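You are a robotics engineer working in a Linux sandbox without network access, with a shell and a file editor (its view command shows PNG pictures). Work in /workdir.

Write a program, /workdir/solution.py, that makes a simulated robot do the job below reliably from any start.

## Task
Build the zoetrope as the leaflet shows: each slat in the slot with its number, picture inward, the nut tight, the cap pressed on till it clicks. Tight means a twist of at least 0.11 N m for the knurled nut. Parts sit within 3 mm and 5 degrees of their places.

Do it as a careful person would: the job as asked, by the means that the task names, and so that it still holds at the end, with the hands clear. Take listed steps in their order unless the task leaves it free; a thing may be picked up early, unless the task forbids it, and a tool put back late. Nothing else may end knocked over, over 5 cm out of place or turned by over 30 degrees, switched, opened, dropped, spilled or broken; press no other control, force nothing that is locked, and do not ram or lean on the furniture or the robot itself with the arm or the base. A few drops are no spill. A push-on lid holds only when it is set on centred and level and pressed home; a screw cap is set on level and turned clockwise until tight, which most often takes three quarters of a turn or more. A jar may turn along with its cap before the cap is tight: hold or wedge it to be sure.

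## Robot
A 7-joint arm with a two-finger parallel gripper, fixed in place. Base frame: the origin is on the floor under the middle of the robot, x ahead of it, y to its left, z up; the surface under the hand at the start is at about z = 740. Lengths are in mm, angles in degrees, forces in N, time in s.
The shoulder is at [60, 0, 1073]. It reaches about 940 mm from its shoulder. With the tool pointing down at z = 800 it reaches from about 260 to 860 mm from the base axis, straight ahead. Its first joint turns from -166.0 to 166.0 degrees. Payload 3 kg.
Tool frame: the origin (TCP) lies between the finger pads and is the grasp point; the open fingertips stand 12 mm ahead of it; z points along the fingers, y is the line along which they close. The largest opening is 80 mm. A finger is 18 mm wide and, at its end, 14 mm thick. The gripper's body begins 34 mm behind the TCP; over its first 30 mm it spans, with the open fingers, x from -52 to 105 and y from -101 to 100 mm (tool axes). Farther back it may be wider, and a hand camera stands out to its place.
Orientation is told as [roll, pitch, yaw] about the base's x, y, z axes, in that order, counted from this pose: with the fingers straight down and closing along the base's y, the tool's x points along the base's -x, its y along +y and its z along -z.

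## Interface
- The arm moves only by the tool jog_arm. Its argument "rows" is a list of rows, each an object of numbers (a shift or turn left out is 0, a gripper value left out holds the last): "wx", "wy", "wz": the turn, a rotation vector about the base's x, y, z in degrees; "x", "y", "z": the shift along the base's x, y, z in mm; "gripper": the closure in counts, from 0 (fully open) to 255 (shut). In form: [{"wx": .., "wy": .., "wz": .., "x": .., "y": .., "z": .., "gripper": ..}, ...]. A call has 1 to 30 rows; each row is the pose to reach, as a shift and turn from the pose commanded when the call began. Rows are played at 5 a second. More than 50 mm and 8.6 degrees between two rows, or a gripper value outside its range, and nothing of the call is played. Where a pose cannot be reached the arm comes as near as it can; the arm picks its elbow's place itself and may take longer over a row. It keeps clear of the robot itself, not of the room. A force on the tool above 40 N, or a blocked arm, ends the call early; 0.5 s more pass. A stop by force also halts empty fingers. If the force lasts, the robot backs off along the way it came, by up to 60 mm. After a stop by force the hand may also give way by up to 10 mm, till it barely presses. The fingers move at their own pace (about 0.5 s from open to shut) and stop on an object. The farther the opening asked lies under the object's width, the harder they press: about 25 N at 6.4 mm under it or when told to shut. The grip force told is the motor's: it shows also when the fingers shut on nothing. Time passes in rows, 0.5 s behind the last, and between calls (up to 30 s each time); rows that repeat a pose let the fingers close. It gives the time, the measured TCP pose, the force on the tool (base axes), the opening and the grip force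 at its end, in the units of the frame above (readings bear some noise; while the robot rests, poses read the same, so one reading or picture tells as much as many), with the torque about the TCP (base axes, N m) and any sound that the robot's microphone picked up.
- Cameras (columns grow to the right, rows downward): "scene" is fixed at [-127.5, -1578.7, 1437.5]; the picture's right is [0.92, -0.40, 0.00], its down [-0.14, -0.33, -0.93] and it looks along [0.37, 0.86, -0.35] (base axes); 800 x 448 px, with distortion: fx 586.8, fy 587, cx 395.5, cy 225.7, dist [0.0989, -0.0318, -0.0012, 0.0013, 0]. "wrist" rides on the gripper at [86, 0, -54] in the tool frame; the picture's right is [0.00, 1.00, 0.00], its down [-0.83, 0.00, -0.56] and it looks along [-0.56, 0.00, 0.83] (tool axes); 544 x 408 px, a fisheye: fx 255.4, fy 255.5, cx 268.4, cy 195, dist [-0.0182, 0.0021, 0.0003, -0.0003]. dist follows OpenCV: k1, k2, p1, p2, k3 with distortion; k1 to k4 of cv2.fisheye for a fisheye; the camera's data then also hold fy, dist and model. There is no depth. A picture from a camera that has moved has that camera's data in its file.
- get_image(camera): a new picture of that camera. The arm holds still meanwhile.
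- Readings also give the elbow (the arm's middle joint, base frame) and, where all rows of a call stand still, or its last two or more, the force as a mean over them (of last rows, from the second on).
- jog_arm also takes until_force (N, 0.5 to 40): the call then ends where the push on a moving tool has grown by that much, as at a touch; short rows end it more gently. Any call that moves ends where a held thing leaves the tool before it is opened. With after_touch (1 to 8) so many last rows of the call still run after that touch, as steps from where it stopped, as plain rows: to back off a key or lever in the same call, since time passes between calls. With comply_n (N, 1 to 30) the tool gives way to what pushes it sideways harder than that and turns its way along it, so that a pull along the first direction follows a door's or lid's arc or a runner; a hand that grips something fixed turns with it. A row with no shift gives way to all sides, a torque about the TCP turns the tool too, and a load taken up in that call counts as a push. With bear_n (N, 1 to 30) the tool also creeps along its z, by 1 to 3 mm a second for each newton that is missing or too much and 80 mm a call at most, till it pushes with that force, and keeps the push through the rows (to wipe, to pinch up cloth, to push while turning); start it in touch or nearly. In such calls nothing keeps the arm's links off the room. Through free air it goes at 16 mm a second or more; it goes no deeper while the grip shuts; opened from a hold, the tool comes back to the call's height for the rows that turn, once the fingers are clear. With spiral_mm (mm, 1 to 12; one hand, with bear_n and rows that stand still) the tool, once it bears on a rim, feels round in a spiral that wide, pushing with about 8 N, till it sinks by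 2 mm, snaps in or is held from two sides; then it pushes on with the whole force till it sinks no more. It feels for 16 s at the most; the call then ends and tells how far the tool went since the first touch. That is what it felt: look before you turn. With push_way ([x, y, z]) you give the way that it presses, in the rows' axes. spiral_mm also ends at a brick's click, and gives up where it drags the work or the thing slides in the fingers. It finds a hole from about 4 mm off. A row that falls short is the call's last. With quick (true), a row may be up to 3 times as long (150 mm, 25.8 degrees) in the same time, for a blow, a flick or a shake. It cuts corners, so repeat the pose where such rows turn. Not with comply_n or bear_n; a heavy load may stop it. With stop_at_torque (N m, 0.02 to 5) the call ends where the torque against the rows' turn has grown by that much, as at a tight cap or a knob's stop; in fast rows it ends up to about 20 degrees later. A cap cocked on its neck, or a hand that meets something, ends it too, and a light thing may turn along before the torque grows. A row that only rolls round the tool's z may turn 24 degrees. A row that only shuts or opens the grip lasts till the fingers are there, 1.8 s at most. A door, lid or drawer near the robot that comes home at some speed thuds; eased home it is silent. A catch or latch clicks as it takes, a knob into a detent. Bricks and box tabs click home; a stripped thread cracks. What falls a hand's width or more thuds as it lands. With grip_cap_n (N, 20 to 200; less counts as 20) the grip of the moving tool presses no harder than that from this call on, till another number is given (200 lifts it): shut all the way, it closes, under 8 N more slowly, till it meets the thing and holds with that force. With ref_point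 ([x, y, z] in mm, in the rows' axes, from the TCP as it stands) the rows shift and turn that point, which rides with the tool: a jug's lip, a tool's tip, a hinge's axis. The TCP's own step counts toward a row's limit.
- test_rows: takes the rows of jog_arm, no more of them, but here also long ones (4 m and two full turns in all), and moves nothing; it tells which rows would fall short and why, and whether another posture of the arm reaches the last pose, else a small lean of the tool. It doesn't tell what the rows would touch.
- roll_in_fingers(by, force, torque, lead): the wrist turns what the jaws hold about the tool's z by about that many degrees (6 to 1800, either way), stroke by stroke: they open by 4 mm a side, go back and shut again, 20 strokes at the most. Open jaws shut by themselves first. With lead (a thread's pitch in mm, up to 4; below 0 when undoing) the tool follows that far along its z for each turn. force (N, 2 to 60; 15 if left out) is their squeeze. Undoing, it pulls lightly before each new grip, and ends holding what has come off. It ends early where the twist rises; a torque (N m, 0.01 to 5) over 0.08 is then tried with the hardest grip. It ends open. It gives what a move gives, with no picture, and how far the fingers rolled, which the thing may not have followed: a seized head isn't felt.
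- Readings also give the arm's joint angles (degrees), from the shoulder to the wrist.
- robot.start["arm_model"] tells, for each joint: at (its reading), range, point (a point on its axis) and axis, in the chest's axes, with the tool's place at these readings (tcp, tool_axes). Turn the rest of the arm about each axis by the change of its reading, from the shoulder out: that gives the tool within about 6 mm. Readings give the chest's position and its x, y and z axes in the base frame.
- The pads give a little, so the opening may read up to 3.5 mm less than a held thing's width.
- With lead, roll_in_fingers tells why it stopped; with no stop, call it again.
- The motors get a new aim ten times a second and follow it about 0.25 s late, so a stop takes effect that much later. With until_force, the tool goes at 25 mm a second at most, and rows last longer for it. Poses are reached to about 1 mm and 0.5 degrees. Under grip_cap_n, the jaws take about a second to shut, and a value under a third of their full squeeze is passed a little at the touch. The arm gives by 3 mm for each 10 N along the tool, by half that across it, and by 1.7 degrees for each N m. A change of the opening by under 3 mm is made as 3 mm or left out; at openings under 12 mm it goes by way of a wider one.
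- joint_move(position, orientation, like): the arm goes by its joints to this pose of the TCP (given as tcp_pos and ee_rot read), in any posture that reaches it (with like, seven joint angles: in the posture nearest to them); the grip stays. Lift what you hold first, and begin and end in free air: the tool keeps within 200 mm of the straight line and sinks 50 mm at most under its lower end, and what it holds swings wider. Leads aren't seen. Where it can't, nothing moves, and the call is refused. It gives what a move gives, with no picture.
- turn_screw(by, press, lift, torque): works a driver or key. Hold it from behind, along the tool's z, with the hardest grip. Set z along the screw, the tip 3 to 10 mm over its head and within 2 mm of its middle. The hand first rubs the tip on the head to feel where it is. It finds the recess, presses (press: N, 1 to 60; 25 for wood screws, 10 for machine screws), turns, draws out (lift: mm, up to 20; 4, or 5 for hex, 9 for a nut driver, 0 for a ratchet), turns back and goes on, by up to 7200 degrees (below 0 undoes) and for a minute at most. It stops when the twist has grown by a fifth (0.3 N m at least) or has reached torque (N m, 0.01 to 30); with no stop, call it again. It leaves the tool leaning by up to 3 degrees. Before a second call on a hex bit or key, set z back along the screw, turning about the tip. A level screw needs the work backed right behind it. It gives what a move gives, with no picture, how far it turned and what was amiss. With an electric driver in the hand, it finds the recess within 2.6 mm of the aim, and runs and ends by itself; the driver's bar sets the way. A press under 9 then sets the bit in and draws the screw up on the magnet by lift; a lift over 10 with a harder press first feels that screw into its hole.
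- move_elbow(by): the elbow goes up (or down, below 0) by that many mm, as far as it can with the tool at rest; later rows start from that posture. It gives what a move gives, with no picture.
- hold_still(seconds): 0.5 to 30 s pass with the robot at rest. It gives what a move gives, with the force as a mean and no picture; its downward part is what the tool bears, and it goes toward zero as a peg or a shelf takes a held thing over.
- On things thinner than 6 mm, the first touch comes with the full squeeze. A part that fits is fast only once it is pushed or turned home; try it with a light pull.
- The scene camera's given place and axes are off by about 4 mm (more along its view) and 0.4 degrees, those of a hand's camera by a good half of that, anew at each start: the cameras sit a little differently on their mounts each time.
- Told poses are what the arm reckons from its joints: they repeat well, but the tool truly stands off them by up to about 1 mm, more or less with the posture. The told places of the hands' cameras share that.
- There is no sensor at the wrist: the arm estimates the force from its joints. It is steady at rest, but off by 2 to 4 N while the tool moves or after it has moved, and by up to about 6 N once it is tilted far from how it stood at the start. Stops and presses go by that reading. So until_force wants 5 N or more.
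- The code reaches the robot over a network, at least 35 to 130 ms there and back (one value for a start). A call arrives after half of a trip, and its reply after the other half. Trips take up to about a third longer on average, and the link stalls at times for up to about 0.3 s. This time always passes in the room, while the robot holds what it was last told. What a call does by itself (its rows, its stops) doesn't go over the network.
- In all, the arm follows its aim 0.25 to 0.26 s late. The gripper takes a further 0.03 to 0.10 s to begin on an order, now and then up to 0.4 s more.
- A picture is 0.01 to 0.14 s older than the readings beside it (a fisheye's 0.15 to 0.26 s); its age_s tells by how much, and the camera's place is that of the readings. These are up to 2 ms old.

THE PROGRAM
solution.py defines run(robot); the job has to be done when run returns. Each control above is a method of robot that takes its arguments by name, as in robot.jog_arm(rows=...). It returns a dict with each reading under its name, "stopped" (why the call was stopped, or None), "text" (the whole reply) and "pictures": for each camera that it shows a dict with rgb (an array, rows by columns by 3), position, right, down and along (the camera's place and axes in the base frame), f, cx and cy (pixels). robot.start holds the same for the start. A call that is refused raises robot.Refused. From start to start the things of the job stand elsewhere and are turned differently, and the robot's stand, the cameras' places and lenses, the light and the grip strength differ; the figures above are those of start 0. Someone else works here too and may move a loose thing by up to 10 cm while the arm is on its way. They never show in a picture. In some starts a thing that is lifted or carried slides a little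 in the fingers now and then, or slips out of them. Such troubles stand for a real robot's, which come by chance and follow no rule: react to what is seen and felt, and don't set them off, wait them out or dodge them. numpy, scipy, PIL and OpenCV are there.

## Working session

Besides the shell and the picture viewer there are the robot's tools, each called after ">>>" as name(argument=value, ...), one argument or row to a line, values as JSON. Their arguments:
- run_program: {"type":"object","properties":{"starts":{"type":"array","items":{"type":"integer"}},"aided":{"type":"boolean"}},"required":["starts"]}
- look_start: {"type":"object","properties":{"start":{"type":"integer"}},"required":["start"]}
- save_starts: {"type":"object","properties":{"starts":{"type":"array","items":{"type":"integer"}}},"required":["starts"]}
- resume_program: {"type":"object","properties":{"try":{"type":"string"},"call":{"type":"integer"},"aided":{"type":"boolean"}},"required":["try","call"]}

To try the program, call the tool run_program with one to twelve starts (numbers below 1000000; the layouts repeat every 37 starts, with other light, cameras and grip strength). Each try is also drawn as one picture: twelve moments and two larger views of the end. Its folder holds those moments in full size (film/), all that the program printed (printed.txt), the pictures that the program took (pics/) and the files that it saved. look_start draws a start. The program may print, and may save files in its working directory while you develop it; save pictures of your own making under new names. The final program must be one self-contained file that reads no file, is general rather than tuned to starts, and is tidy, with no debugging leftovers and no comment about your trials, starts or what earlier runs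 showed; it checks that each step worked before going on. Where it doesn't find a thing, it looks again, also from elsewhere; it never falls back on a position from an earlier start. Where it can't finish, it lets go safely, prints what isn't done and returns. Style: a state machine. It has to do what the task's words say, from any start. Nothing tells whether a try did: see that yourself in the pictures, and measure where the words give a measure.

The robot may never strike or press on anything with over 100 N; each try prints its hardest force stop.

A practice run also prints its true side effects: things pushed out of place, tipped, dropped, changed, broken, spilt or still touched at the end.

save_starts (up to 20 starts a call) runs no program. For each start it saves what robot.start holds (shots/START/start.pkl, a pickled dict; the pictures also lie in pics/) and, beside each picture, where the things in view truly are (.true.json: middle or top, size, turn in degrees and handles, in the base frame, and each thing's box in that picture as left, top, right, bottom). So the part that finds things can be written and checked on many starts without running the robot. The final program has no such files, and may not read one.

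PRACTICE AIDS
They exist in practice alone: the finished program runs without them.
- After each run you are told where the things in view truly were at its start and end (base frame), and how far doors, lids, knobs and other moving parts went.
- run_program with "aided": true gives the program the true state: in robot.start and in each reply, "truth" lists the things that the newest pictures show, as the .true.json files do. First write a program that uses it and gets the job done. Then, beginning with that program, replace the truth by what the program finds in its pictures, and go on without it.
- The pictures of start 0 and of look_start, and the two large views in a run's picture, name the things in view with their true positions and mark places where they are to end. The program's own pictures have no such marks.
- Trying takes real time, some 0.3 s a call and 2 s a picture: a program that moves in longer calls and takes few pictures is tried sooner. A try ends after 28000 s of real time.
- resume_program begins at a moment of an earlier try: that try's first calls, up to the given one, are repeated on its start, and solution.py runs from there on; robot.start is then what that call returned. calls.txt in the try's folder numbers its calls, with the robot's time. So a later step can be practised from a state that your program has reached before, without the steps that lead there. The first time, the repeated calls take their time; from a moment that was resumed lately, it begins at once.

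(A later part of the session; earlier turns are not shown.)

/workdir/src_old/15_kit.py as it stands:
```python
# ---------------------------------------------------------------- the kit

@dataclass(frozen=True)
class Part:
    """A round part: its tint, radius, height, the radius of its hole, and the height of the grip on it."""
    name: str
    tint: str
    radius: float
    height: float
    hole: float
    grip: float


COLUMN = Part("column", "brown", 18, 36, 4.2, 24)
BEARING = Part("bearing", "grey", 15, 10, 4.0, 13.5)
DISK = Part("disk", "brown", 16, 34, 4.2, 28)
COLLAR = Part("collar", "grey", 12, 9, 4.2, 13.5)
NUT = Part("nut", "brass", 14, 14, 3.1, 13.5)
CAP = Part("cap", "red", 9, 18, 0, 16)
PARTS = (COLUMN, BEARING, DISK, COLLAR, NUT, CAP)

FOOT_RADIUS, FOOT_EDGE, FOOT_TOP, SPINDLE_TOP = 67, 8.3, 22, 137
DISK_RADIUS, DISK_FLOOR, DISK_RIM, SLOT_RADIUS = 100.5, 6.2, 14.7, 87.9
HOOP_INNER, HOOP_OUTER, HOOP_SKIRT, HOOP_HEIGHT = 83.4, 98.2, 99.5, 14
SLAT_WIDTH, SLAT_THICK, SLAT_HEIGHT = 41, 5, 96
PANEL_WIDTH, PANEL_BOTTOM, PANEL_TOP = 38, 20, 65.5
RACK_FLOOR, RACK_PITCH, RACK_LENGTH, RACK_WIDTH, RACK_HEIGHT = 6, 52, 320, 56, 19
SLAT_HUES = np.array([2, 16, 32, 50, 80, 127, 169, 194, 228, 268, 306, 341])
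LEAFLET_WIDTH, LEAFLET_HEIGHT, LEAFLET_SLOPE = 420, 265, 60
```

```bash
cd /workdir; cat src/10_head.py src/15_kit.py
```

```text
"""Builds the zoetrope of the leaflet, guided by the wrist camera and by touch.

Order: column, bearing, disk, collar, nut, cap, slats 1 to 12, hoop.
Lengths are in mm and angles in degrees, in the robot's base frame.
"""
from collections import Counter
from contextlib import suppress
from copy import copy
from dataclasses import dataclass, replace
from enum import Enum, auto
from functools import cached_property, partial
from itertools import product

import cv2
import numpy as np
from scipy.optimize import least_squares, linear_sum_assignment
from scipy.signal import fftconvolve
from scipy.spatial import cKDTree
from scipy.spatial.transform import Rotation


class Setback(Exception):
    """A step did not work out and may be tried again."""


class Lost(Setback):
    """A thing does not show where it was."""

    def __init__(self, thing):
        super().__init__(f"the {thing.name} is not where it was")
        self.thing = thing


class GiveUp(Exception):
    """The job cannot be finished."""


# ---------------------------------------------------------------- geometry

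FRONT, SIDE, UP = np.eye(3)
TOOL_DOWN = np.diag([-1.0, 1.0, -1.0])


def turn(vector):
    return Rotation.from_rotvec(vector, degrees=True).as_matrix()


def turn_between(start, end):
    return Rotation.from_matrix(end @ start.T).as_rotvec(degrees=True)


def angle_between(start, end):
    return float(np.degrees(np.arccos(np.clip(((start * end).sum() - 1) / 2, -1, 1))))


def heading(angle):
    a = np.radians(angle)
    return np.stack([np.cos(a), np.sin(a), np.zeros_like(a, float)], -1)


def bearing_of(vector):
    return float(np.degrees(np.arctan2(vector[1], vector[0])))


def wrap(angle):
    return (angle + 180) % 360 - 180


def unit(vectors):
    return vectors / (np.linalg.norm(vectors, axis=-1, keepdims=True) + 1e-9)


def at(point, z):
    return np.array([point[0], point[1], z], float)


def apart(a, b):
    return float(np.hypot(a[0] - b[0], a[1] - b[1]))


def ring(radius, z, count=None):
    count = count or int(radius) + 6
    return radius * heading(np.arange(count) * 360 / count) + z * UP


def lattice(xs, ys, zs):
    return np.stack(np.meshgrid(xs, ys, zs), -1).reshape(-1, 3).astype(float)


def tool_axes(yaw, lean=0.0, roll=0.0):
    """The tool pointing down; a positive lean raises its camera side."""
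    return Rotation.from_euler("xyz", [roll, lean, yaw], degrees=True).as_matrix() @ TOOL_DOWN


@dataclass(frozen=True, eq=False)
class Pose:
    """A place with three axes, which stand as columns."""
    place: np.ndarray
    axes: np.ndarray

    @property
    def facing(self):
        return bearing_of(self.axes[:, 0])

    @property
    def tilt(self):
        return float(np.degrees(np.arccos(np.clip(self.axes[2, 2], -1, 1))))

    def world(self, points):
        return self.place + points @ self.axes.T

    def local(self, points):
        return (points - self.place) @ self.axes

    def carry(self, other):
        """A pose that is told in this frame, as seen from outside."""
        return replace(other, place=self.world(other.place), axes=self.axes @ other.axes)

    def relate(self, other):
        """A pose as told in this frame."""
        return replace(other, place=self.local(other.place), axes=self.axes.T @ other.axes)

    def shifted(self, by):
        return replace(self, place=self.place + by)

    def raised(self, by):
        return self.shifted(by * UP)

    def backed(self, by):
        """A pose of the tool, drawn upward between the planes of its pads."""
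        return self.shifted(by * unit(UP - self.axes[2, 1] * self.axes[:, 1]))

    def spun(self, by):
        return replace(self, axes=turn(by * UP) @ self.axes)


def upright(place, facing=0.0):
    return Pose(np.array(place, float), turn(facing * UP))


# ---------------------------------------------------------------- the hand

# Boxes in the tool frame, mirrored in y: x from and to, y from and to, z from and to.
HAND = np.array([[-19, 19, 0, 102, -55, -34], [-25, 25, 0, 102, -100, -55], [-31, 31, 0, 104, -158, -100],
                 [-53, 0, 0, 17, -86, -44], [73, 113, 0, 16, -95, -50], [0, 80, 0, 16, -104, -68]], float)
FINGERS = np.array([[-9, 9, 0, 14.5, -5, 12], [-10, 10, 0, 27, -34, -5]], float)
CAMERA = np.array([86, 0, -54.0])


def box_distance(points, boxes):
    outside = np.maximum(np.maximum(boxes[:, 0::2] - points[:, None], points[:, None] - boxes[:, 1::2]), 0)
    return np.sqrt((outside ** 2).sum(-1).min(initial=1e6))


def box_depth(boxes, axes):
    """How far below the TCP the lowest corner of mirrored boxes lies."""
    x, y, z = -axes[2]
    return ((x * boxes[:, :2]).max(1) + abs(y) * boxes[:, 3] + (z * boxes[:, 4:]).max(1)).max()


def cylinder_distance(points, origin, axis, start, end, radius):
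    """The least distance of points from a cylinder that reaches from start to end along an axis."""
    along = (points - origin) @ axis
    off = np.linalg.norm(points - origin - along[:, None] * axis, axis=1)
    return np.hypot(np.maximum(off - radius, 0), along - np.clip(along, start, end)).min(initial=1e3)


@dataclass(frozen=True, eq=False)
class Grip(Pose):
    """A pose of the tool with its opening, the width it will shut on, and how much it is disliked.

    With a true grip a thing can go straight to its place in the zoetrope.
    """
    opening: float = 80.0
    width: float = 0.0
    cost: float = 0.0
    true: bool = False

    @property
    def fingers(self):
        return FINGERS + np.array([0, 0, 1, 1, 0, 0]) * self.opening / 2

    def holding(self, tool):
        """The pose of a thing that the tool holds with this grip, which is told in the thing's frame."""
        axes = tool.axes @ self.axes.T
        return Pose(tool.place - axes @ self.place, axes)

    def dearer(self, by):
        return replace(self, cost=self.cost + by)

    def over(self, level):
        """The same grip, raised where its fingertips would touch a level."""
        return self.raised(max(0.0, level + 1.2 + box_depth(self.fingers, self.axes) - self.place[2]))


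# ---------------------------------------------------------------- the kit
#
# Each thing has its own frame, with z up from the middle of its underside and x to its front. In that frame it tells
#   points:  points on its surface, to keep clear of;
#   outline: points on its edges, their tangents, and which of them show from an eye;
#   skin:    patches of its surface, as points, normals as long as their areas, and indices into its paints;
#   grips:   the ways to take hold of it;
#   rise:    how far the hand has to go straight up from there.

def join(*pieces):
    return tuple(np.concatenate(column) for column in zip(*pieces))


def circle_edge(radius, z, count, shows=True):
    return ring(radius, z, count), np.cross(UP, ring(1, 0, count)), np.broadcast_to(shows, count)


def line_edge(points, tangent, shows=True):
    return points, np.broadcast_to(tangent, points.shape), np.broadcast_to(shows, len(points))


def wall_view(eye, radius, z, count):
    """How squarely the eye looks at a round wall, at each point of a ring on it."""
    return (unit(eye - ring(radius, z, count)) * ring(1, 0, count)).sum(1)


def patches(points, normals, area, paint=0):
    return points, np.broadcast_to(normals * area / len(points), points.shape), np.full(len(points), paint)


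class Thing:
    name = ""
    paints = ()
    slots = ()
    rise = 45

    @cached_property
    def box(self):
        return np.stack([self.points.min(0), self.points.max(0)], 1).reshape(1, 6)

    @cached_property
    def straight(self):
        """The grips from straight above."""
        return [grip for grip in self.grips if grip.cost == 0]

    def painted(self, paint):
        """The points of it that might be taken for this paint."""
        return self.points if paint in self.paints else self.points[:0]


class Round(Thing):
    """A small turned part, with a hole through it or else with a dome."""

    def __init__(self, name, tint, radius, height, hole, grip, bevel=0.1, slides=True):
        self.name, self.paints, self.slides = name, (tint,), slides
        self.radius, self.height, self.hole, self.grip, self.bevel = radius, height, hole, grip, bevel

    @cached_property
    def points(self):
        return np.concatenate([ring(r, z) for r in (3, self.radius) for z in (0, self.height)])

    def outline(self, eye):
        r, h, side = self.radius, self.height, unit(np.cross(UP, eye))
        wall = wall_view(eye, r, 0, 40) > 0
        bottom = circle_edge(r - self.bevel, 0, 40, wall | (eye[2] < 0))
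        if not self.hole:
            sight, angle = unit(eye - (h - r) * UP), np.radians(np.arange(0, 181, 9.0))[:, None]
            dome = np.cos(angle) * side + np.sin(angle) * np.cross(sight, side)
            return join(bottom, line_edge((h - r) * UP + r * dome, np.cross(sight, dome)))
        top = circle_edge(r - self.bevel, h, 40, wall | (eye[2] > h)), circle_edge(self.hole, h, 20, eye[2] > h)
        if h < 2 * r:
            return join(*top)
        graze = np.degrees(np.arccos(r / max(r, np.hypot(*eye[:2]))))
        walls = (r * heading(bearing_of(eye) + by) + lattice(0, 0, np.arange(4, h - 3, 4)) for by in (graze, -graze))
        return join(*top, bottom, *(line_edge(points, UP, wall.any()) for points in walls))

    @cached_property
    def skin(self):
        r, out = self.radius, ring(1, 0, 14)
        wall = self.height if self.hole else self.height - r
        pieces = [patches(r * out + share * wall * UP, out, 2 * np.pi * r * wall / 3) for share in (0.1, 0.5, 0.9)]
        pieces.append(patches(0.75 * r * out, -UP, np.pi * r * r))
        if self.hole:
            return join(*pieces, patches(0.75 * r * out + wall * UP, UP, np.pi * r * r))
        domes = (np.sqrt(1 - z * z) * out + z * UP for z in (0.17, 0.5, 0.87))
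        return join(*pieces, *(patches(r * dome + wall * UP, dome, 2 * np.pi * r * r / 3) for dome in domes))

    @cached_property
    def grips(self):
        """Straight from above; leaning or off its middle, to reach farther; or slanting, for when it has toppled."""
        width, slip = 2 * self.radius, min(6.5, self.height / 2 - 1)
        grips = []
        for yaw, lean in product(np.arange(0, 360, 7.5), (0, 10, -10, 16, -18, 20, 24, 28, 32, 36, 44, -45, 72)):
            axes, steep = tool_axes(yaw, lean), -20 < lean < 45
            for off in (0, slip, -slip) if steep else (0,):
                straight = lean == 0 and off == 0
                true = straight or (self.slides and steep)
                grips.append(Grip(off * heading(yaw) + (self.grip if steep else self.height / 2) * UP, axes, width + 14,
                                  width, 15 * (not straight) + 30 * (not true) + abs(lean) + 2 * abs(off), true))
        return grips


class Disk(Round):
    """The drum's slotted floor with its hub; its x points to slot 1."""
    RADIUS, FLOOR, RIM, SLOTS = 100.5, 6.2, 14.7, 87.9

    @cached_property
    def points(self):
        return np.concatenate([ring(r, z) for r, z in ((self.RADIUS, 0), (self.RADIUS, self.RIM), (91, self.RIM),
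                                                       (82, self.RIM), (self.radius, self.height), (20, 12))])

    def painted(self, paint):
        floor = [] if paint in Slat.paints else [ring(r, self.FLOOR) for r in range(30, 80, 10)]
        return np.concatenate([self.points, *floor])

    @cached_property
    def slots(self):
        return [upright(self.SLOTS * heading(out) + self.FLOOR * UP, out + 180) for out in range(0, -360, -30)]

    def outline(self, eye, filled=()):
        """The dark lines between its sectors, less what the hub and the slats in the filled slots hide."""
        angle, radius = (m.ravel() for m in np.meshgrid(15 + 30 * np.arange(12), np.arange(34, 76, 4.0)))
        out = heading(angle)
        points = radius[:, None] * out + self.FLOOR * UP
        sight = (eye - points) / np.linalg.norm((eye - points)[:, :2], axis=1, keepdims=True)
        to_axis = -(points * sight)[:, :2].sum(1)
        miss = radius ** 2 - to_axis ** 2
        behind_hub = (to_axis > 0) & (miss < self.radius ** 2) & (to_axis * sight[:, 2] < 75)
        wall = points + (to_axis + np.sqrt(self.SLOTS ** 2 - miss))[:, None] * sight
        index = np.round(-np.degrees(np.arctan2(wall[:, 1], wall[:, 0])) / 30) % 12
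        behind_slat = np.isin(index, [self.slots.index(slot) for slot in filled])
        behind_slat &= wall[:, 2] < self.FLOOR + Slat.HEIGHT + 4
        return points, out, ~behind_hub & ~behind_slat


class Foot(Thing):
    name = "foot"
    paints = ("green", "grey")
    RADIUS, EDGE, TOP, SPINDLE = 67, 8.3, 22, 137
    points = np.concatenate([ring(RADIUS, EDGE), ring(45, 15), ring(22, TOP),
                             *(ring(4, z) for z in range(SPINDLE, TOP, -8))])

    def painted(self, paint):
        return super().painted(paint) if paint == "green" else self.points[self.points[:, 2] > self.TOP]

    def outline(self, eye):
        return circle_edge(self.RADIUS, self.EDGE, 120, wall_view(eye, self.RADIUS, self.EDGE, 120) < 0)


class Hoop(Thing):
    name = "hoop"
    paints = ("red",)
    rise = 80
    INNER, OUTER, SKIRT, HEIGHT = 83.4, 98.2, 99.5, 14
    points = np.concatenate([ring(INNER, HEIGHT), ring(91, HEIGHT), ring(SKIRT, HEIGHT), ring(SKIRT, 0)])
    skin = join(patches(ring(86, HEIGHT, 24), UP, 4200), patches(ring(96, HEIGHT, 24), UP, 4200),
                patches(ring(99, 6, 24), ring(1, 0, 24), 8700))

    def outline(self, eye):
        wall_shows = wall_view(eye, self.OUTER, self.HEIGHT, 90) > -0.1 * unit(eye)[2]
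        far = -wall_view(eye, self.INNER, self.HEIGHT, 90)
        return join(circle_edge(self.OUTER, self.HEIGHT, 90, ~wall_shows), circle_edge(self.SKIRT, 0, 90, wall_shows),
                    circle_edge(self.INNER, self.HEIGHT, 90, (far < 0.1) | (far > 0.8)))

    @cached_property
    def grips(self):
        width = self.OUTER - self.INNER
        return [Grip((self.INNER + width / 2) * heading(out) + 17 * UP, tool_axes(out + 90 * side, lean), 34, width,
                     2 * abs(lean), True) for out, side, lean in product(range(0, 360, 15), (1, -1), (0, 20))]


class Slat(Thing):
    """A picture slat: black, with a white panel on its front that bears a ball of its own hue."""
    paints = ("black", "panel")
    rise = 110
    WIDTH, THICK, HEIGHT, PANEL_BOTTOM, PANEL_TOP = 41, 5, 96, 20, 65.5
    HUES = np.array([2, 16, 32, 50, 80, 127, 169, 194, 228, 268, 306, 341])
    points = lattice([-THICK / 2, THICK / 2], np.linspace(-WIDTH / 2, WIDTH / 2, 7), np.linspace(0, HEIGHT, 11))
    skin = join(patches(lattice(THICK / 2, [-18, -6, 6, 18], [2, 9]), FRONT, 500),
                patches(lattice(THICK / 2, [-16, 0, 16], [17, 28, 40, 52, 62]), FRONT, 2000, paint=1),
                patches(lattice(THICK / 2, [-18, 18], [69, 77, 85, 94]), FRONT, 900),
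                patches(lattice(-THICK / 2, [-18, 0, 18], [2, 20, 39, 57, 76, 94]), -FRONT, 3400),
                patches(lattice(0, WIDTH / 2, [3, 33, 63, 93]), SIDE, 480),
                patches(lattice(0, -WIDTH / 2, [3, 33, 63, 93]), -SIDE, 480),
                patches(lattice(0, [-17, 17], HEIGHT), UP, 200), patches(lattice(0, [-17, 17], 0), -UP, 200))

    def __init__(self, number):
        self.number, self.name, self.hue = number, f"slat {number}", self.HUES[number - 1]

    @classmethod
    def outline(cls, eye):
        """The edges of its black head while it stands."""
        across, down, back = np.arange(-16, 17, 4), cls.HEIGHT - np.arange(3, 28, 4), -np.sign(eye[0]) * cls.THICK / 2
        sides = (line_edge(lattice(back if side * eye[1] > cls.WIDTH / 2 else -back, side * cls.WIDTH / 2, down), UP)
                 for side in (1, -1))
        return join(line_edge(lattice(back, across, cls.HEIGHT), SIDE),
                    line_edge(lattice(cls.THICK / 2, across, cls.PANEL_TOP), SIDE, eye[0] > 30), *sides)

    @cached_property
    def grips(self):
        """By its faces, leaning in its plane; or, for when it has fallen, by its edges from the front or the back."""
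        faces = [Grip(np.array([0, off, self.HEIGHT - depth]), tool_axes(90 * side, lean), 22, self.THICK,
                      abs(lean) + abs(off) + (8 - depth) + 30 * (abs(lean) > 22), True)
                 for side, lean, off, depth in product((1, -1), (0, 8, -8, 16, -16, 22, -22, 30, 38, 45, -45, -60, 90),
                                                       (0, 10, -10), (8, 4))]
        edges = [Grip(height * UP - 6 * tool_axes(yaw, lean)[:, 2], tool_axes(yaw, lean), self.WIDTH + 18, self.WIDTH,
                      60 + abs(height - 68) / 2 + abs(abs(lean) - 50) / 4)
                 for yaw, lean, height in product((0, 180), (-48, -56, -68, -90, 72, 90, -115), (68, 82, 48, 28, 12))]
        return faces + edges

    @cached_property
    def pinches(self):
        """Grips on its very top, which may lean across it, with the opening that just cages it."""
        poses = ((tool_axes(90 * side, 0, roll), np.radians(roll))
                 for side, roll in product((1, -1), (0, 10, -10, 20, -20, 28, -28)))
        return [Grip((self.HEIGHT - 3) * UP - 8 * axes[:, 2], axes, 24, 6.2 * np.cos(roll) + 6 * abs(np.sin(roll)),
                     2 * abs(np.degrees(roll))) for axes, roll in poses]

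    @cached_property
    def pushes(self):
        """Poses of the shut fingers that reach under the hoop and hold it upright from the front."""
        corner = np.array([self.THICK / 2 - 0.7, 0, self.HEIGHT - 17])
        return [Grip(corner - tool_axes(yaw, lean) @ [9 * np.sign(lean), 0, 12], tool_axes(yaw, lean), 0, 0, cost)
                for yaw, lean, cost in ((0, 24, 0), (180, -22, 10))]


class Rack(Thing):
    name = "rack"
    FLOOR, RIM = 6, 19
    points = lattice(np.linspace(-28, 28, 5), np.linspace(-160, 160, 41), RIM)
    slots = [upright(place) for place in lattice(0, np.arange(-130, 131, 52), FLOOR)]

    @staticmethod
    def outline(eye, filled=slots):
        """The heads of the slats in the filled slots."""
        pieces = []
        for slot in filled:
            points, tangents, shows = Slat.outline(slot.local(eye))
            pieces.append((slot.world(points), tangents, shows))
        return join(*pieces)


class Leaflet(Thing):
    """The leaflet on its easel; its frame stands in the middle of its lower edge."""
    name = "leaflet"
    WIDTH = 420
    points = np.concatenate([*(lattice(-z / np.sqrt(3), np.linspace(-210, 210, 54), z) for z in range(0, 271, 10)),
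                             lattice(np.arange(-195, 0, 15), np.linspace(-210, 210, 28), 3)])

    def painted(self, paint):
        return self.points


COLUMN = Round("column", "brown", 18, 36, 4.1, grip=26, bevel=0.9)
BEARING = Round("bearing", "grey", 15, 10, 3.9, grip=13.5)
DISK = Disk("disk", "brown", 16, 34, 3.8, grip=28)
COLLAR = Round("collar", "grey", 12, 9, 4.0, grip=13.5)
NUT = Round("nut", "brass", 14, 14, 3.1, grip=13.5, bevel=0.3, slides=False)
CAP = Round("cap", "red", 9, 18, 0, grip=16, slides=False)
FOOT, HOOP, LEAFLET, RACKS = Foot(), Hoop(), Leaflet(), (Rack(), Rack())
STACK = (COLUMN, BEARING, DISK, COLLAR, NUT, CAP)
SLATS = tuple(Slat(number) for number in range(1, 13))
ORDER = (*STACK, *SLATS, HOOP)

# Each thing's place in the zoetrope: what carries it, and its pose on that.
HOMES = {**{part: (FOOT, upright(z * UP)) for part, z in zip(STACK, (22, 58, 68, 102, 113, 128))},
         **{slat: (DISK, slot) for slat, slot in zip(SLATS, DISK.slots)},
         HOOP: (DISK, upright((Disk.FLOOR + Slat.HEIGHT + 3 - Hoop.HEIGHT) * UP))}
```

```bash
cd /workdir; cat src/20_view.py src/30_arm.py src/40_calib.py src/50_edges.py
```

```text
# ---------------------------------------------------------------- pictures

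@dataclass
class Shot:
    """A picture of the wrist camera, with the tool's pose and opening."""
    picture: dict
    tool: Pose
    gap: float


class View:
    """A shot with the camera's errors taken out: its mount's shift and turn, and a bias of its told place."""

    def __init__(self, shot, errors):
        picture = shot.picture
        axes = np.stack([picture["right"], picture["down"], picture["along"]], 1)
        self.shot = shot
        self.origin = np.asarray(picture["position"], float) + axes @ errors[:3] - errors[6:9]
        self.axes = axes @ turn(errors[3:6])
        self.focal = np.array([picture["f"], picture["fy"]])
        self.middle = np.array([picture["cx"], picture["cy"]])

    @cached_property
    def rgb(self):
        return self.shot.picture["rgb"].astype(np.float32)

    def _stretch(self, angle):
        k, s = self.shot.picture["dist"], angle * angle
        return 1 + s * (k[0] + s * (k[1] + s * (k[2] + s * k[3])))

    def pixels(self, points):
        local = (np.asarray(points, float) - self.origin) @ self.axes
        off = np.hypot(local[..., 0], local[..., 1]) + 1e-9
        angle = np.arctan2(off, local[..., 2])
        return self.middle + self.focal * local[..., :2] * (angle * self._stretch(angle) / off)[..., None]

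    def rays(self, pixels):
        flat = (np.asarray(pixels, float) - self.middle) / self.focal
        bent = np.hypot(flat[..., 0], flat[..., 1]) + 1e-12
        angle = bent
        for _ in range(5):
            angle = bent / self._stretch(angle)
        local = np.concatenate([flat * (np.sin(angle) / bent)[..., None], np.cos(angle)[..., None]], -1)
        return local @ self.axes.T

    def on_level(self, pixels, z):
        rays = self.rays(pixels)
        return self.origin + rays * ((z - self.origin[2]) / rays[..., 2])[..., None]

    def behind_hand(self, points):
        """Which points the palm or a finger hides."""
        eye = self.shot.tool.local(self.origin)
        x, y, z = np.moveaxis((points - self.origin) @ self.shot.tool.axes, -1, 0)
        front = (eye[0] - 9) / np.maximum(-x, 1e-6)
        back = np.minimum(front * (eye[0] + 9) / (eye[0] - 9), 1)
        depth, half = eye[2] + front * z, self.shot.gap / 2
        finger = ((depth < 14) & (abs(eye[1] + back * y) > half - 1.5)
                  & (abs(eye[1] + front * y) < half + 17 + 0.75 * np.clip(-2 - depth, 0, 18)))
        return (front < 1) & (finger | (depth < -29))

    def sample(self, points, image=None):
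        """The colours at these points, and which of them are in sight."""
        pixels = self.pixels(points)
        grid = pixels.astype(np.float32).reshape(-1, pixels.shape[-2], 2)
        image = self.rgb if image is None else image
        values = cv2.remap(image, grid, None, cv2.INTER_LINEAR, borderMode=cv2.BORDER_REPLICATE)
        shown = ((pixels > 1) & (pixels < np.array(image.shape[1::-1]) - 2)).all(-1)
        shown &= np.linalg.norm((pixels - self.middle) / self.focal, axis=-1) < 1.05
        return values.reshape(pixels.shape[:-1] + image.shape[2:]), shown & ~self.behind_hand(points)


def level_grid(centre, z, half, step):
    """Points of a level square; rows run along x and columns along y."""
    ticks = np.arange(-round(half / step), round(half / step) + 1) * step
    x, y = np.meshgrid(centre[0] + ticks, centre[1] + ticks, indexing="ij")
    return np.stack([x, y, np.full_like(x, z, float)], -1)


def blur(image, sigma):
    return cv2.GaussianBlur(image, (0, 0), sigma)


# ---------------------------------------------------------------- the arm

class Chain:
    """The arm's kinematics, from the model that the robot tells at the start."""

    def __init__(self, start):
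        model = start["arm_model"]
        chest = Pose(np.array(start["chest position"], float), np.array(start["chest axes"], float).T)
        self.rest = np.array(model["at"], float)
        self.limits = np.array(model["range"], float)
        self.points = chest.world(np.array(model["point"], float))
        self.axes = unit(np.array(model["axis"], float) @ chest.axes.T)
        self.tool = chest.carry(Pose(np.array(model["tcp"], float), np.array(model["tool_axes"], float).T))
        self.shoulder = self.points[1]
        self.cross = np.array([np.cross(np.eye(3), axis) for axis in self.axes])

    def forward(self, joints):
        """The tool's pose, and each joint's point and axis."""
        spin, shift = np.eye(3), np.zeros(3)
        points, axes = np.empty((7, 3)), np.empty((7, 3))
        for i, a in enumerate(np.radians(joints - self.rest)):
            points[i], axes[i] = spin @ self.points[i] + shift, spin @ self.axes[i]
            k = self.cross[i]
            spin = spin @ (np.eye(3) + np.sin(a) * k + (1 - np.cos(a)) * k @ k)
            shift = points[i] - spin @ self.points[i]
        return Pose(spin @ self.tool.place + shift, spin @ self.tool.axes), points, axes

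    def azimuth(self, point):
        return bearing_of(point - self.shoulder)

    def polar(self, reach, azimuth, z):
        return at(self.shoulder + reach * heading(azimuth), z)

    def spans(self, pose):
        """Whether the wrist of this pose lies within the stretched arm's length."""
        x, y, z = pose.local(self.shoulder) + 207 * UP
        return np.hypot(z, np.hypot(x, y) - 88) < 717.5

    def solve(self, pose, near=None):
        """Elbow-up joint angles for a pose, or None if it is out of reach."""
        if not self.spans(pose):
            return None
        if near is None:
            azimuth = self.azimuth(pose.world(-207 * UP))
            near = [azimuth, 20, 0, 110, 0, 45, wrap(azimuth - bearing_of(pose.axes[:, 1]) + 135) - 45]
        joints = np.array(near, float)
        for _ in range(40):
            tool, points, pivots = self.forward(joints)
            miss = np.r_[pose.place - tool.place, 200 * np.radians(turn_between(tool.axes, pose.axes)),
                         -30 * np.radians(joints[2])]
            if np.linalg.norm(miss[:6]) < 0.3 and abs(miss[6]) < 3:
                break
            slope = np.vstack([np.cross(pivots, tool.place - points).T, 200 * pivots.T, 30 * np.eye(7)[2]])
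            step = np.degrees(np.linalg.solve(slope.T @ slope + 20 * np.eye(7), slope.T @ miss))
            joints += step * min(1.0, 25 / (np.abs(step).max() + 1e-9))
            joints[3] = max(joints[3], 33.0)
        else:
            return None
        margin = np.array([50, 4, 4, 1, 4, 4, 5])
        inside = (joints > self.limits[:, 0] + margin) & (joints < self.limits[:, 1] - margin)
        return joints if inside.all() else None


class Arm:
    """Moves in absolute poses: tool is the pose last read, aim the pose last commanded."""

    def __init__(self, robot):
        self.robot = robot
        self.chain = Chain(robot.start)
        self.errors = np.zeros(9)
        self.heard = ""
        self._note(robot.start)
        self.aim = self.tool

    def _note(self, reply):
        roll, lean, yaw = reply["ee_rot"]
        self.reply = reply
        self.tool = Pose(np.array(reply["tcp_pos"], float), tool_axes(yaw, lean, roll))
        self.joints = np.array(reply["joint angles"], float)
        self.moment = np.array(reply["moment"], float)
        self.gap = float(reply["finger_gap"])
        self.heard += "".join(line for line in reply.get("text", "").splitlines() if line.startswith("heard"))
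        return reply

    def _ask(self, control, **arguments):
        try:
            return self._note(getattr(self.robot, control)(**arguments))
        except self.robot.Refused as refusal:
            raise Setback(f"{control} was refused: {refusal}") from refusal

    def call(self, control, **arguments):
        """A control that leaves the commanded pose where the tool ends up."""
        self._ask(control, **arguments)
        self.aim = self.tool
        return self.reply

    def play(self, poses, opening=None, **options):
        """Plays poses as rows; tells whether all of them were reached."""
        for first in range(0, len(poses), 30):
            rows = []
            for pose in poses[first:first + 30]:
                values = np.r_[pose.place - self.aim.place, turn_between(self.aim.axes, pose.axes)]
                rows.append(dict(zip(("x", "y", "z", "wx", "wy", "wz"), map(float, values))))
                if opening is not None:
                    rows[-1]["gripper"] = int(round(255 * (1 - min(opening, 80) / 80)))
            reply = self._ask("jog_arm", rows=rows, **options)
            if reply["stopped"] or "out of reach" in reply["text"]:
                self.aim = self.tool
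                return False
            self.aim = Pose(pose.place, pose.axes)
        return True

    def follow(self, poses, opening=None):
        """Plays poses through which nothing should be in the way."""
        if not self.play(poses, opening):
            raise Setback(f"a move ended early: {self.reply['stopped'] or 'out of reach'}")

    def rows_to(self, goal, step=25.0, swing=6.0, rest=0):
        """A straight way, of at most step mm and swing degrees a row, with rows of rest at its end."""
        shift, spin = goal.place - self.aim.place, turn_between(self.aim.axes, goal.axes)
        count = int(max(1, np.ceil(np.linalg.norm(shift) / step), np.ceil(np.linalg.norm(spin) / swing)))
        shares = [i / count for i in range(1, count + 1)] + [1.0] * rest
        return [Pose(self.aim.place + s * shift, turn(s * spin) @ self.aim.axes) for s in shares]

    def line(self, goal, opening=None, **pace):
        self.follow(self.rows_to(goal, **pace), opening)

    def lift(self, by, **pace):
        self.line(self.aim.raised(by), **pace)

    def feel(self, goal, force, step=2.0):
        """Goes towards a pose; tells whether it met something on the way."""
        return not self.play(self.rows_to(goal, step=step), until_force=force)

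    def fingers(self, opening, rows=3):
        self.play([self.aim] * rows, opening)

    def swing_to(self, goal, joints):
        """A move by the joints, which also sets the elbow right."""
        angles = Rotation.from_matrix(goal.axes @ TOOL_DOWN).as_euler("xyz", degrees=True)
        reply = self.call("joint_move", position=[float(v) for v in goal.place],
                          orientation=[float(v) for v in angles], like=[float(v) for v in joints])
        if reply["stopped"] or np.linalg.norm(self.tool.place - goal.place) > 6:
            raise Setback(f"a swing ended early: {reply['stopped'] or 'out of reach'}")
        self.aim = Pose(goal.place, goal.axes)

    def settle(self, seconds=0.5):
        self._ask("hold_still", seconds=seconds)

    def look(self):
        self.settle()
        picture = self.robot.get_image(camera="wrist")["pictures"]["wrist"]
        return View(Shot(picture, self.tool, self.gap), self.errors)


# ---------------------------------------------------------------- camera calibration

def match_patches(views, centre, z, half, search, ring):
    """Pairs of pixels that show the same mark on a level ring round the centre."""
    grid = level_grid(centre, z, half, 1.0)
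    radius = np.hypot(grid[..., 0] - centre[0], grid[..., 1] - centre[1])
    patch, margin = 12, 13 + search
    usable = (radius > ring[0]) & (radius < ring[1])
    usable &= np.pad(np.ones(np.array(radius.shape) - 2 * margin, bool), margin)
    plans, seen = [], []
    for view in views:
        plan, shown = view.sample(grid, np.log(view.rgb.mean(2) + 8))
        shown &= np.linalg.norm(grid - view.origin, axis=-1) < 1.7 * (view.origin[2] - z)
        plans.append(blur(plan, 1.2) - blur(plan, 5))
        seen.append(usable & (cv2.erode(shown.astype(np.uint8), np.ones((25, 25))) > 0))
    pairs = []
    for a, plan in enumerate(plans):
        corners = cv2.goodFeaturesToTrack(plan, 80, 0.002, 14, mask=seen[a].astype(np.uint8), blockSize=7)
        for u, v in [] if corners is None else corners[:, 0].astype(int):
            mark = plan[v - patch:v + patch + 1, u - patch:u + patch + 1]
            for b in (b for b in range(a + 1, len(plans)) if seen[b][v, u]):
                wide = patch + search
                fit = cv2.matchTemplate(plans[b][v - wide:v + wide + 1, u - wide:u + wide + 1], mark,
                                        cv2.TM_CCOEFF_NORMED)
                _, best, _, (j, i) = cv2.minMaxLoc(fit)
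                if best < 0.75 or min(i, j) == 0 or max(i, j) == 2 * search:
                    continue
                n = fit[i - 1:i + 2, j - 1:j + 2]
                mixed = (n[2, 2] + n[0, 0] - n[2, 0] - n[0, 2]) / 4
                curve = np.array([[n[2, 1] + n[0, 1] - 2 * best, mixed], [mixed, n[1, 2] + n[1, 0] - 2 * best]])
                if np.linalg.eigvalsh(-curve)[0] < 0.02:
                    continue
                slope = np.array([n[2, 1] - n[0, 1], n[1, 2] - n[1, 0]]) / 2
                peak = np.array([i, j]) - search - np.linalg.solve(curve, slope)
                pairs.append((a, b, z, *views[a].pixels(grid[v, u]), *views[b].pixels(grid[v, u] + [*peak, 0])))
    return pairs


def place_bias(shots):
    """By how much the camera's told places stand off the arm's readings, level."""
    slopes = np.vstack([np.c_[np.eye(3)[:, :2], shot.tool.axes] for shot in shots])
    offsets = np.concatenate([shot.picture["position"] - shot.tool.place for shot in shots])
    return np.r_[np.linalg.lstsq(slopes, offsets, rcond=None)[0][:2], 0]


def calibrate(shots, centre, table):
    """The camera's errors and the table's height that make these shots of the disk agree.

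    Also tells the median disagreement that is left, in mm.
    """
    unknown, bias = np.zeros(9), place_bias(shots)
    spread = np.array([30, 30, 30, 3, 3, 3, 30, 10, 10.0])
    for search, scale in ((13, 1.0), (4, 0.3)):
        views = [View(shot, np.r_[unknown[:6], bias]) for shot in shots]
        level = table + unknown[6]
        pairs = np.array(match_patches(views, centre, level + Disk.FLOOR, 100, search, (35, 68))
                         + match_patches(views, centre, level, 230, search, (125, 260)))
        if len(pairs) < 100:
            return np.zeros(9), table, np.inf
        heights = pairs[:, 2] - level

        def spots(x, which, pixels):
            normal = np.array([x[7] / 1000, x[8] / 1000, 1])
            found = np.empty((len(pairs), 2))
            for k, shot in enumerate(shots):
                view, mine = View(shot, np.r_[x[:6], bias]), which == k
                rays = view.rays(pixels[mine])
                depth = ((at(centre, table + x[6]) - view.origin) @ normal + heights[mine]) / (rays @ normal)
                found[mine] = (view.origin + rays * depth[:, None])[:, :2]
            return found

        def misfit(x):
            gaps = spots(x, pairs[:, 0], pairs[:, 3:5]) - spots(x, pairs[:, 1], pairs[:, 5:7])
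            return np.r_[gaps.ravel(), x / spread]

        result = least_squares(misfit, unknown, loss="cauchy", f_scale=scale)
        unknown = result.x
    return np.r_[unknown[:6], bias], table + unknown[6], float(np.median(np.abs(result.fun)))


# ---------------------------------------------------------------- fitting outlines

def edge_offsets(view, points, normals, reach, lines):
    """How far along its normal each point's sharpest edge (or dark line) lies, and how sharp it is."""
    pixel = np.linalg.norm(points - view.origin, axis=1) / view.focal[0]
    count = int(np.ceil(3 * reach / pixel.min())) + 5
    ticks = np.arange(-count, count + 1) * pixel[:, None] / 3
    line = points[:, None] + ticks[..., None] * normals[:, None]
    along = (unit(np.cross(normals, points - view.origin)) * pixel[:, None])[:, None]
    colours, shown = view.sample(line)
    colours = (colours + view.sample(line + along)[0] + view.sample(line - along)[0]) / 3
    if lines:
        bright = np.log(cv2.GaussianBlur(colours.max(2), (0, 0), 1.5, sigmaY=1e-3) + 10)
        sharp = (bright[:, 8:] + bright[:, :-8]) / 2 - bright[:, 4:-4]
    else:
        colours = cv2.GaussianBlur(colours, (0, 0), 1.5, sigmaY=1e-3)
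        change = np.linalg.norm(colours[:, 5:-3] - colours[:, 3:-5], axis=2)
        sharp = change / (np.linalg.norm(colours, axis=2).mean(1, keepdims=True) + 10)
    ticks, each = ticks[:, 4:-4], np.arange(len(points))
    near = (abs(ticks) <= reach + pixel[:, None] / 2) & shown[:, :-8] & shown[:, 8:]
    peak = (sharp * near)[:, 1:-1].argmax(1) + 1
    before, top, after = (sharp[each, peak + k] for k in (-1, 0, 1))
    bend = np.minimum(before + after - 2 * top, -1e-9)
    offsets = ticks[each, peak] + pixel / 3 * np.clip((before - after) / (2 * bend), -1, 1)
    in_sight = near[:, count - 4]
    return offsets, np.where(in_sight & near[each, peak] & (top >= before) & (top >= after), top, 0.0), in_sight


def robust_solve(slopes, values, weights, scale, spread, expected):
    """Weighted least squares that lets go of outliers and keeps within a spread of what is expected."""
    answer, stiff = np.zeros(slopes.shape[1]), (scale / spread) ** 2
    for width in (4, 2, 1, 1, 1):
        w = weights / (1 + ((values - slopes @ answer) / (width * scale)) ** 2) ** 2
        answer = np.linalg.solve((slopes.T * w) @ slopes + np.diag(stiff), (slopes.T * w) @ values + stiff * expected)
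    return answer, values - slopes @ answer


@dataclass
class Fit:
    """A fitted pose, with masks (view by point) of the outline's points in sight and of those on an edge."""
    pose: Pose
    seen: np.ndarray
    met: np.ndarray

    def share(self, least=12):
        return self.met.sum() / max(self.seen.sum(), least)


# How far a fit may stray, along and about a thing's own axes.
SLIDING = np.array([10, 10, 0.01, 0.01, 0.01, 0.01])
TURNING = np.array([10, 10, 0.01, 0.01, 0.01, 6])
FREE = np.array([10, 10, 10, 8, 8, 6.0])


def fit_outline(views, outline, start, spread, reach, lines=False):
    """Moves a thing's outline from a starting pose onto the edges in the pictures."""
    x, pose = np.zeros(6), start
    slack = 0.3 + min(np.linalg.norm(view.origin - start.place) for view in views) / 350
    for reach in np.maximum(reach / np.array([1, 2, 4, 8]), 1.6 * slack):
        slopes, values, weights, seen = [], [], [], []
        for view in views:
            eye = pose.local(view.origin)
            points, tangents, shows = outline(eye)
            normals = unit(np.cross(tangents, points - eye))
            offsets, sharp, in_sight = edge_offsets(view, pose.world(points), normals @ pose.axes.T, reach, lines)
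            slopes.append(np.c_[normals, np.radians(np.cross(points, normals))])
            values.append(offsets)
            weights.append(np.clip(sharp / (0.15 if lines else 0.08), 0, 1) ** 2 * shows)
            seen.append(in_sight & shows)
        slopes, values, weights = map(np.concatenate, (slopes, values, weights))
        step, left = robust_solve(slopes, values, weights, reach / 4, spread, -x)
        x = x + step
        pose = start.carry(Pose(x[:3], turn(x[3:])))
    return Fit(pose, np.array(seen), ((weights > 0.1) & (abs(left) < slack)).reshape(len(views), -1))


def slat_lean(views, slot):
    """How far a slat in the drum leans outward, by the top edge of its white panel; nan where it is not seen."""
    leans = np.arange(-6.5, 6.6, 0.25)
    edge = lattice(Slat.THICK / 2, np.r_[-17:-10:2, 11:18:2], Slat.PANEL_TOP)
    bands = edge + np.array([-2.6, -1.0, 1.0, 2.6])[:, None, None] * UP
    points = slot.world(np.einsum("lij,bpj->lbpi", turn(-leans[:, None] * SIDE), bands))
    total, weight = 0.0, 0.0
    for view in views:
        squareness = unit(slot.local(view.origin) - edge.mean(0))[0]
        colours, shown = view.sample(points)
        bright = np.log(colours.min(-1) + 10).mean(-1)
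        contrast = bright[:, :2].mean(1) - bright[:, 2:].mean(1)
        if squareness > 0.25 and shown.all() and contrast.max() > 0.4:
            total, weight = total + squareness * leans[contrast.argmax()], weight + squareness
    return total / weight if weight else np.nan
```

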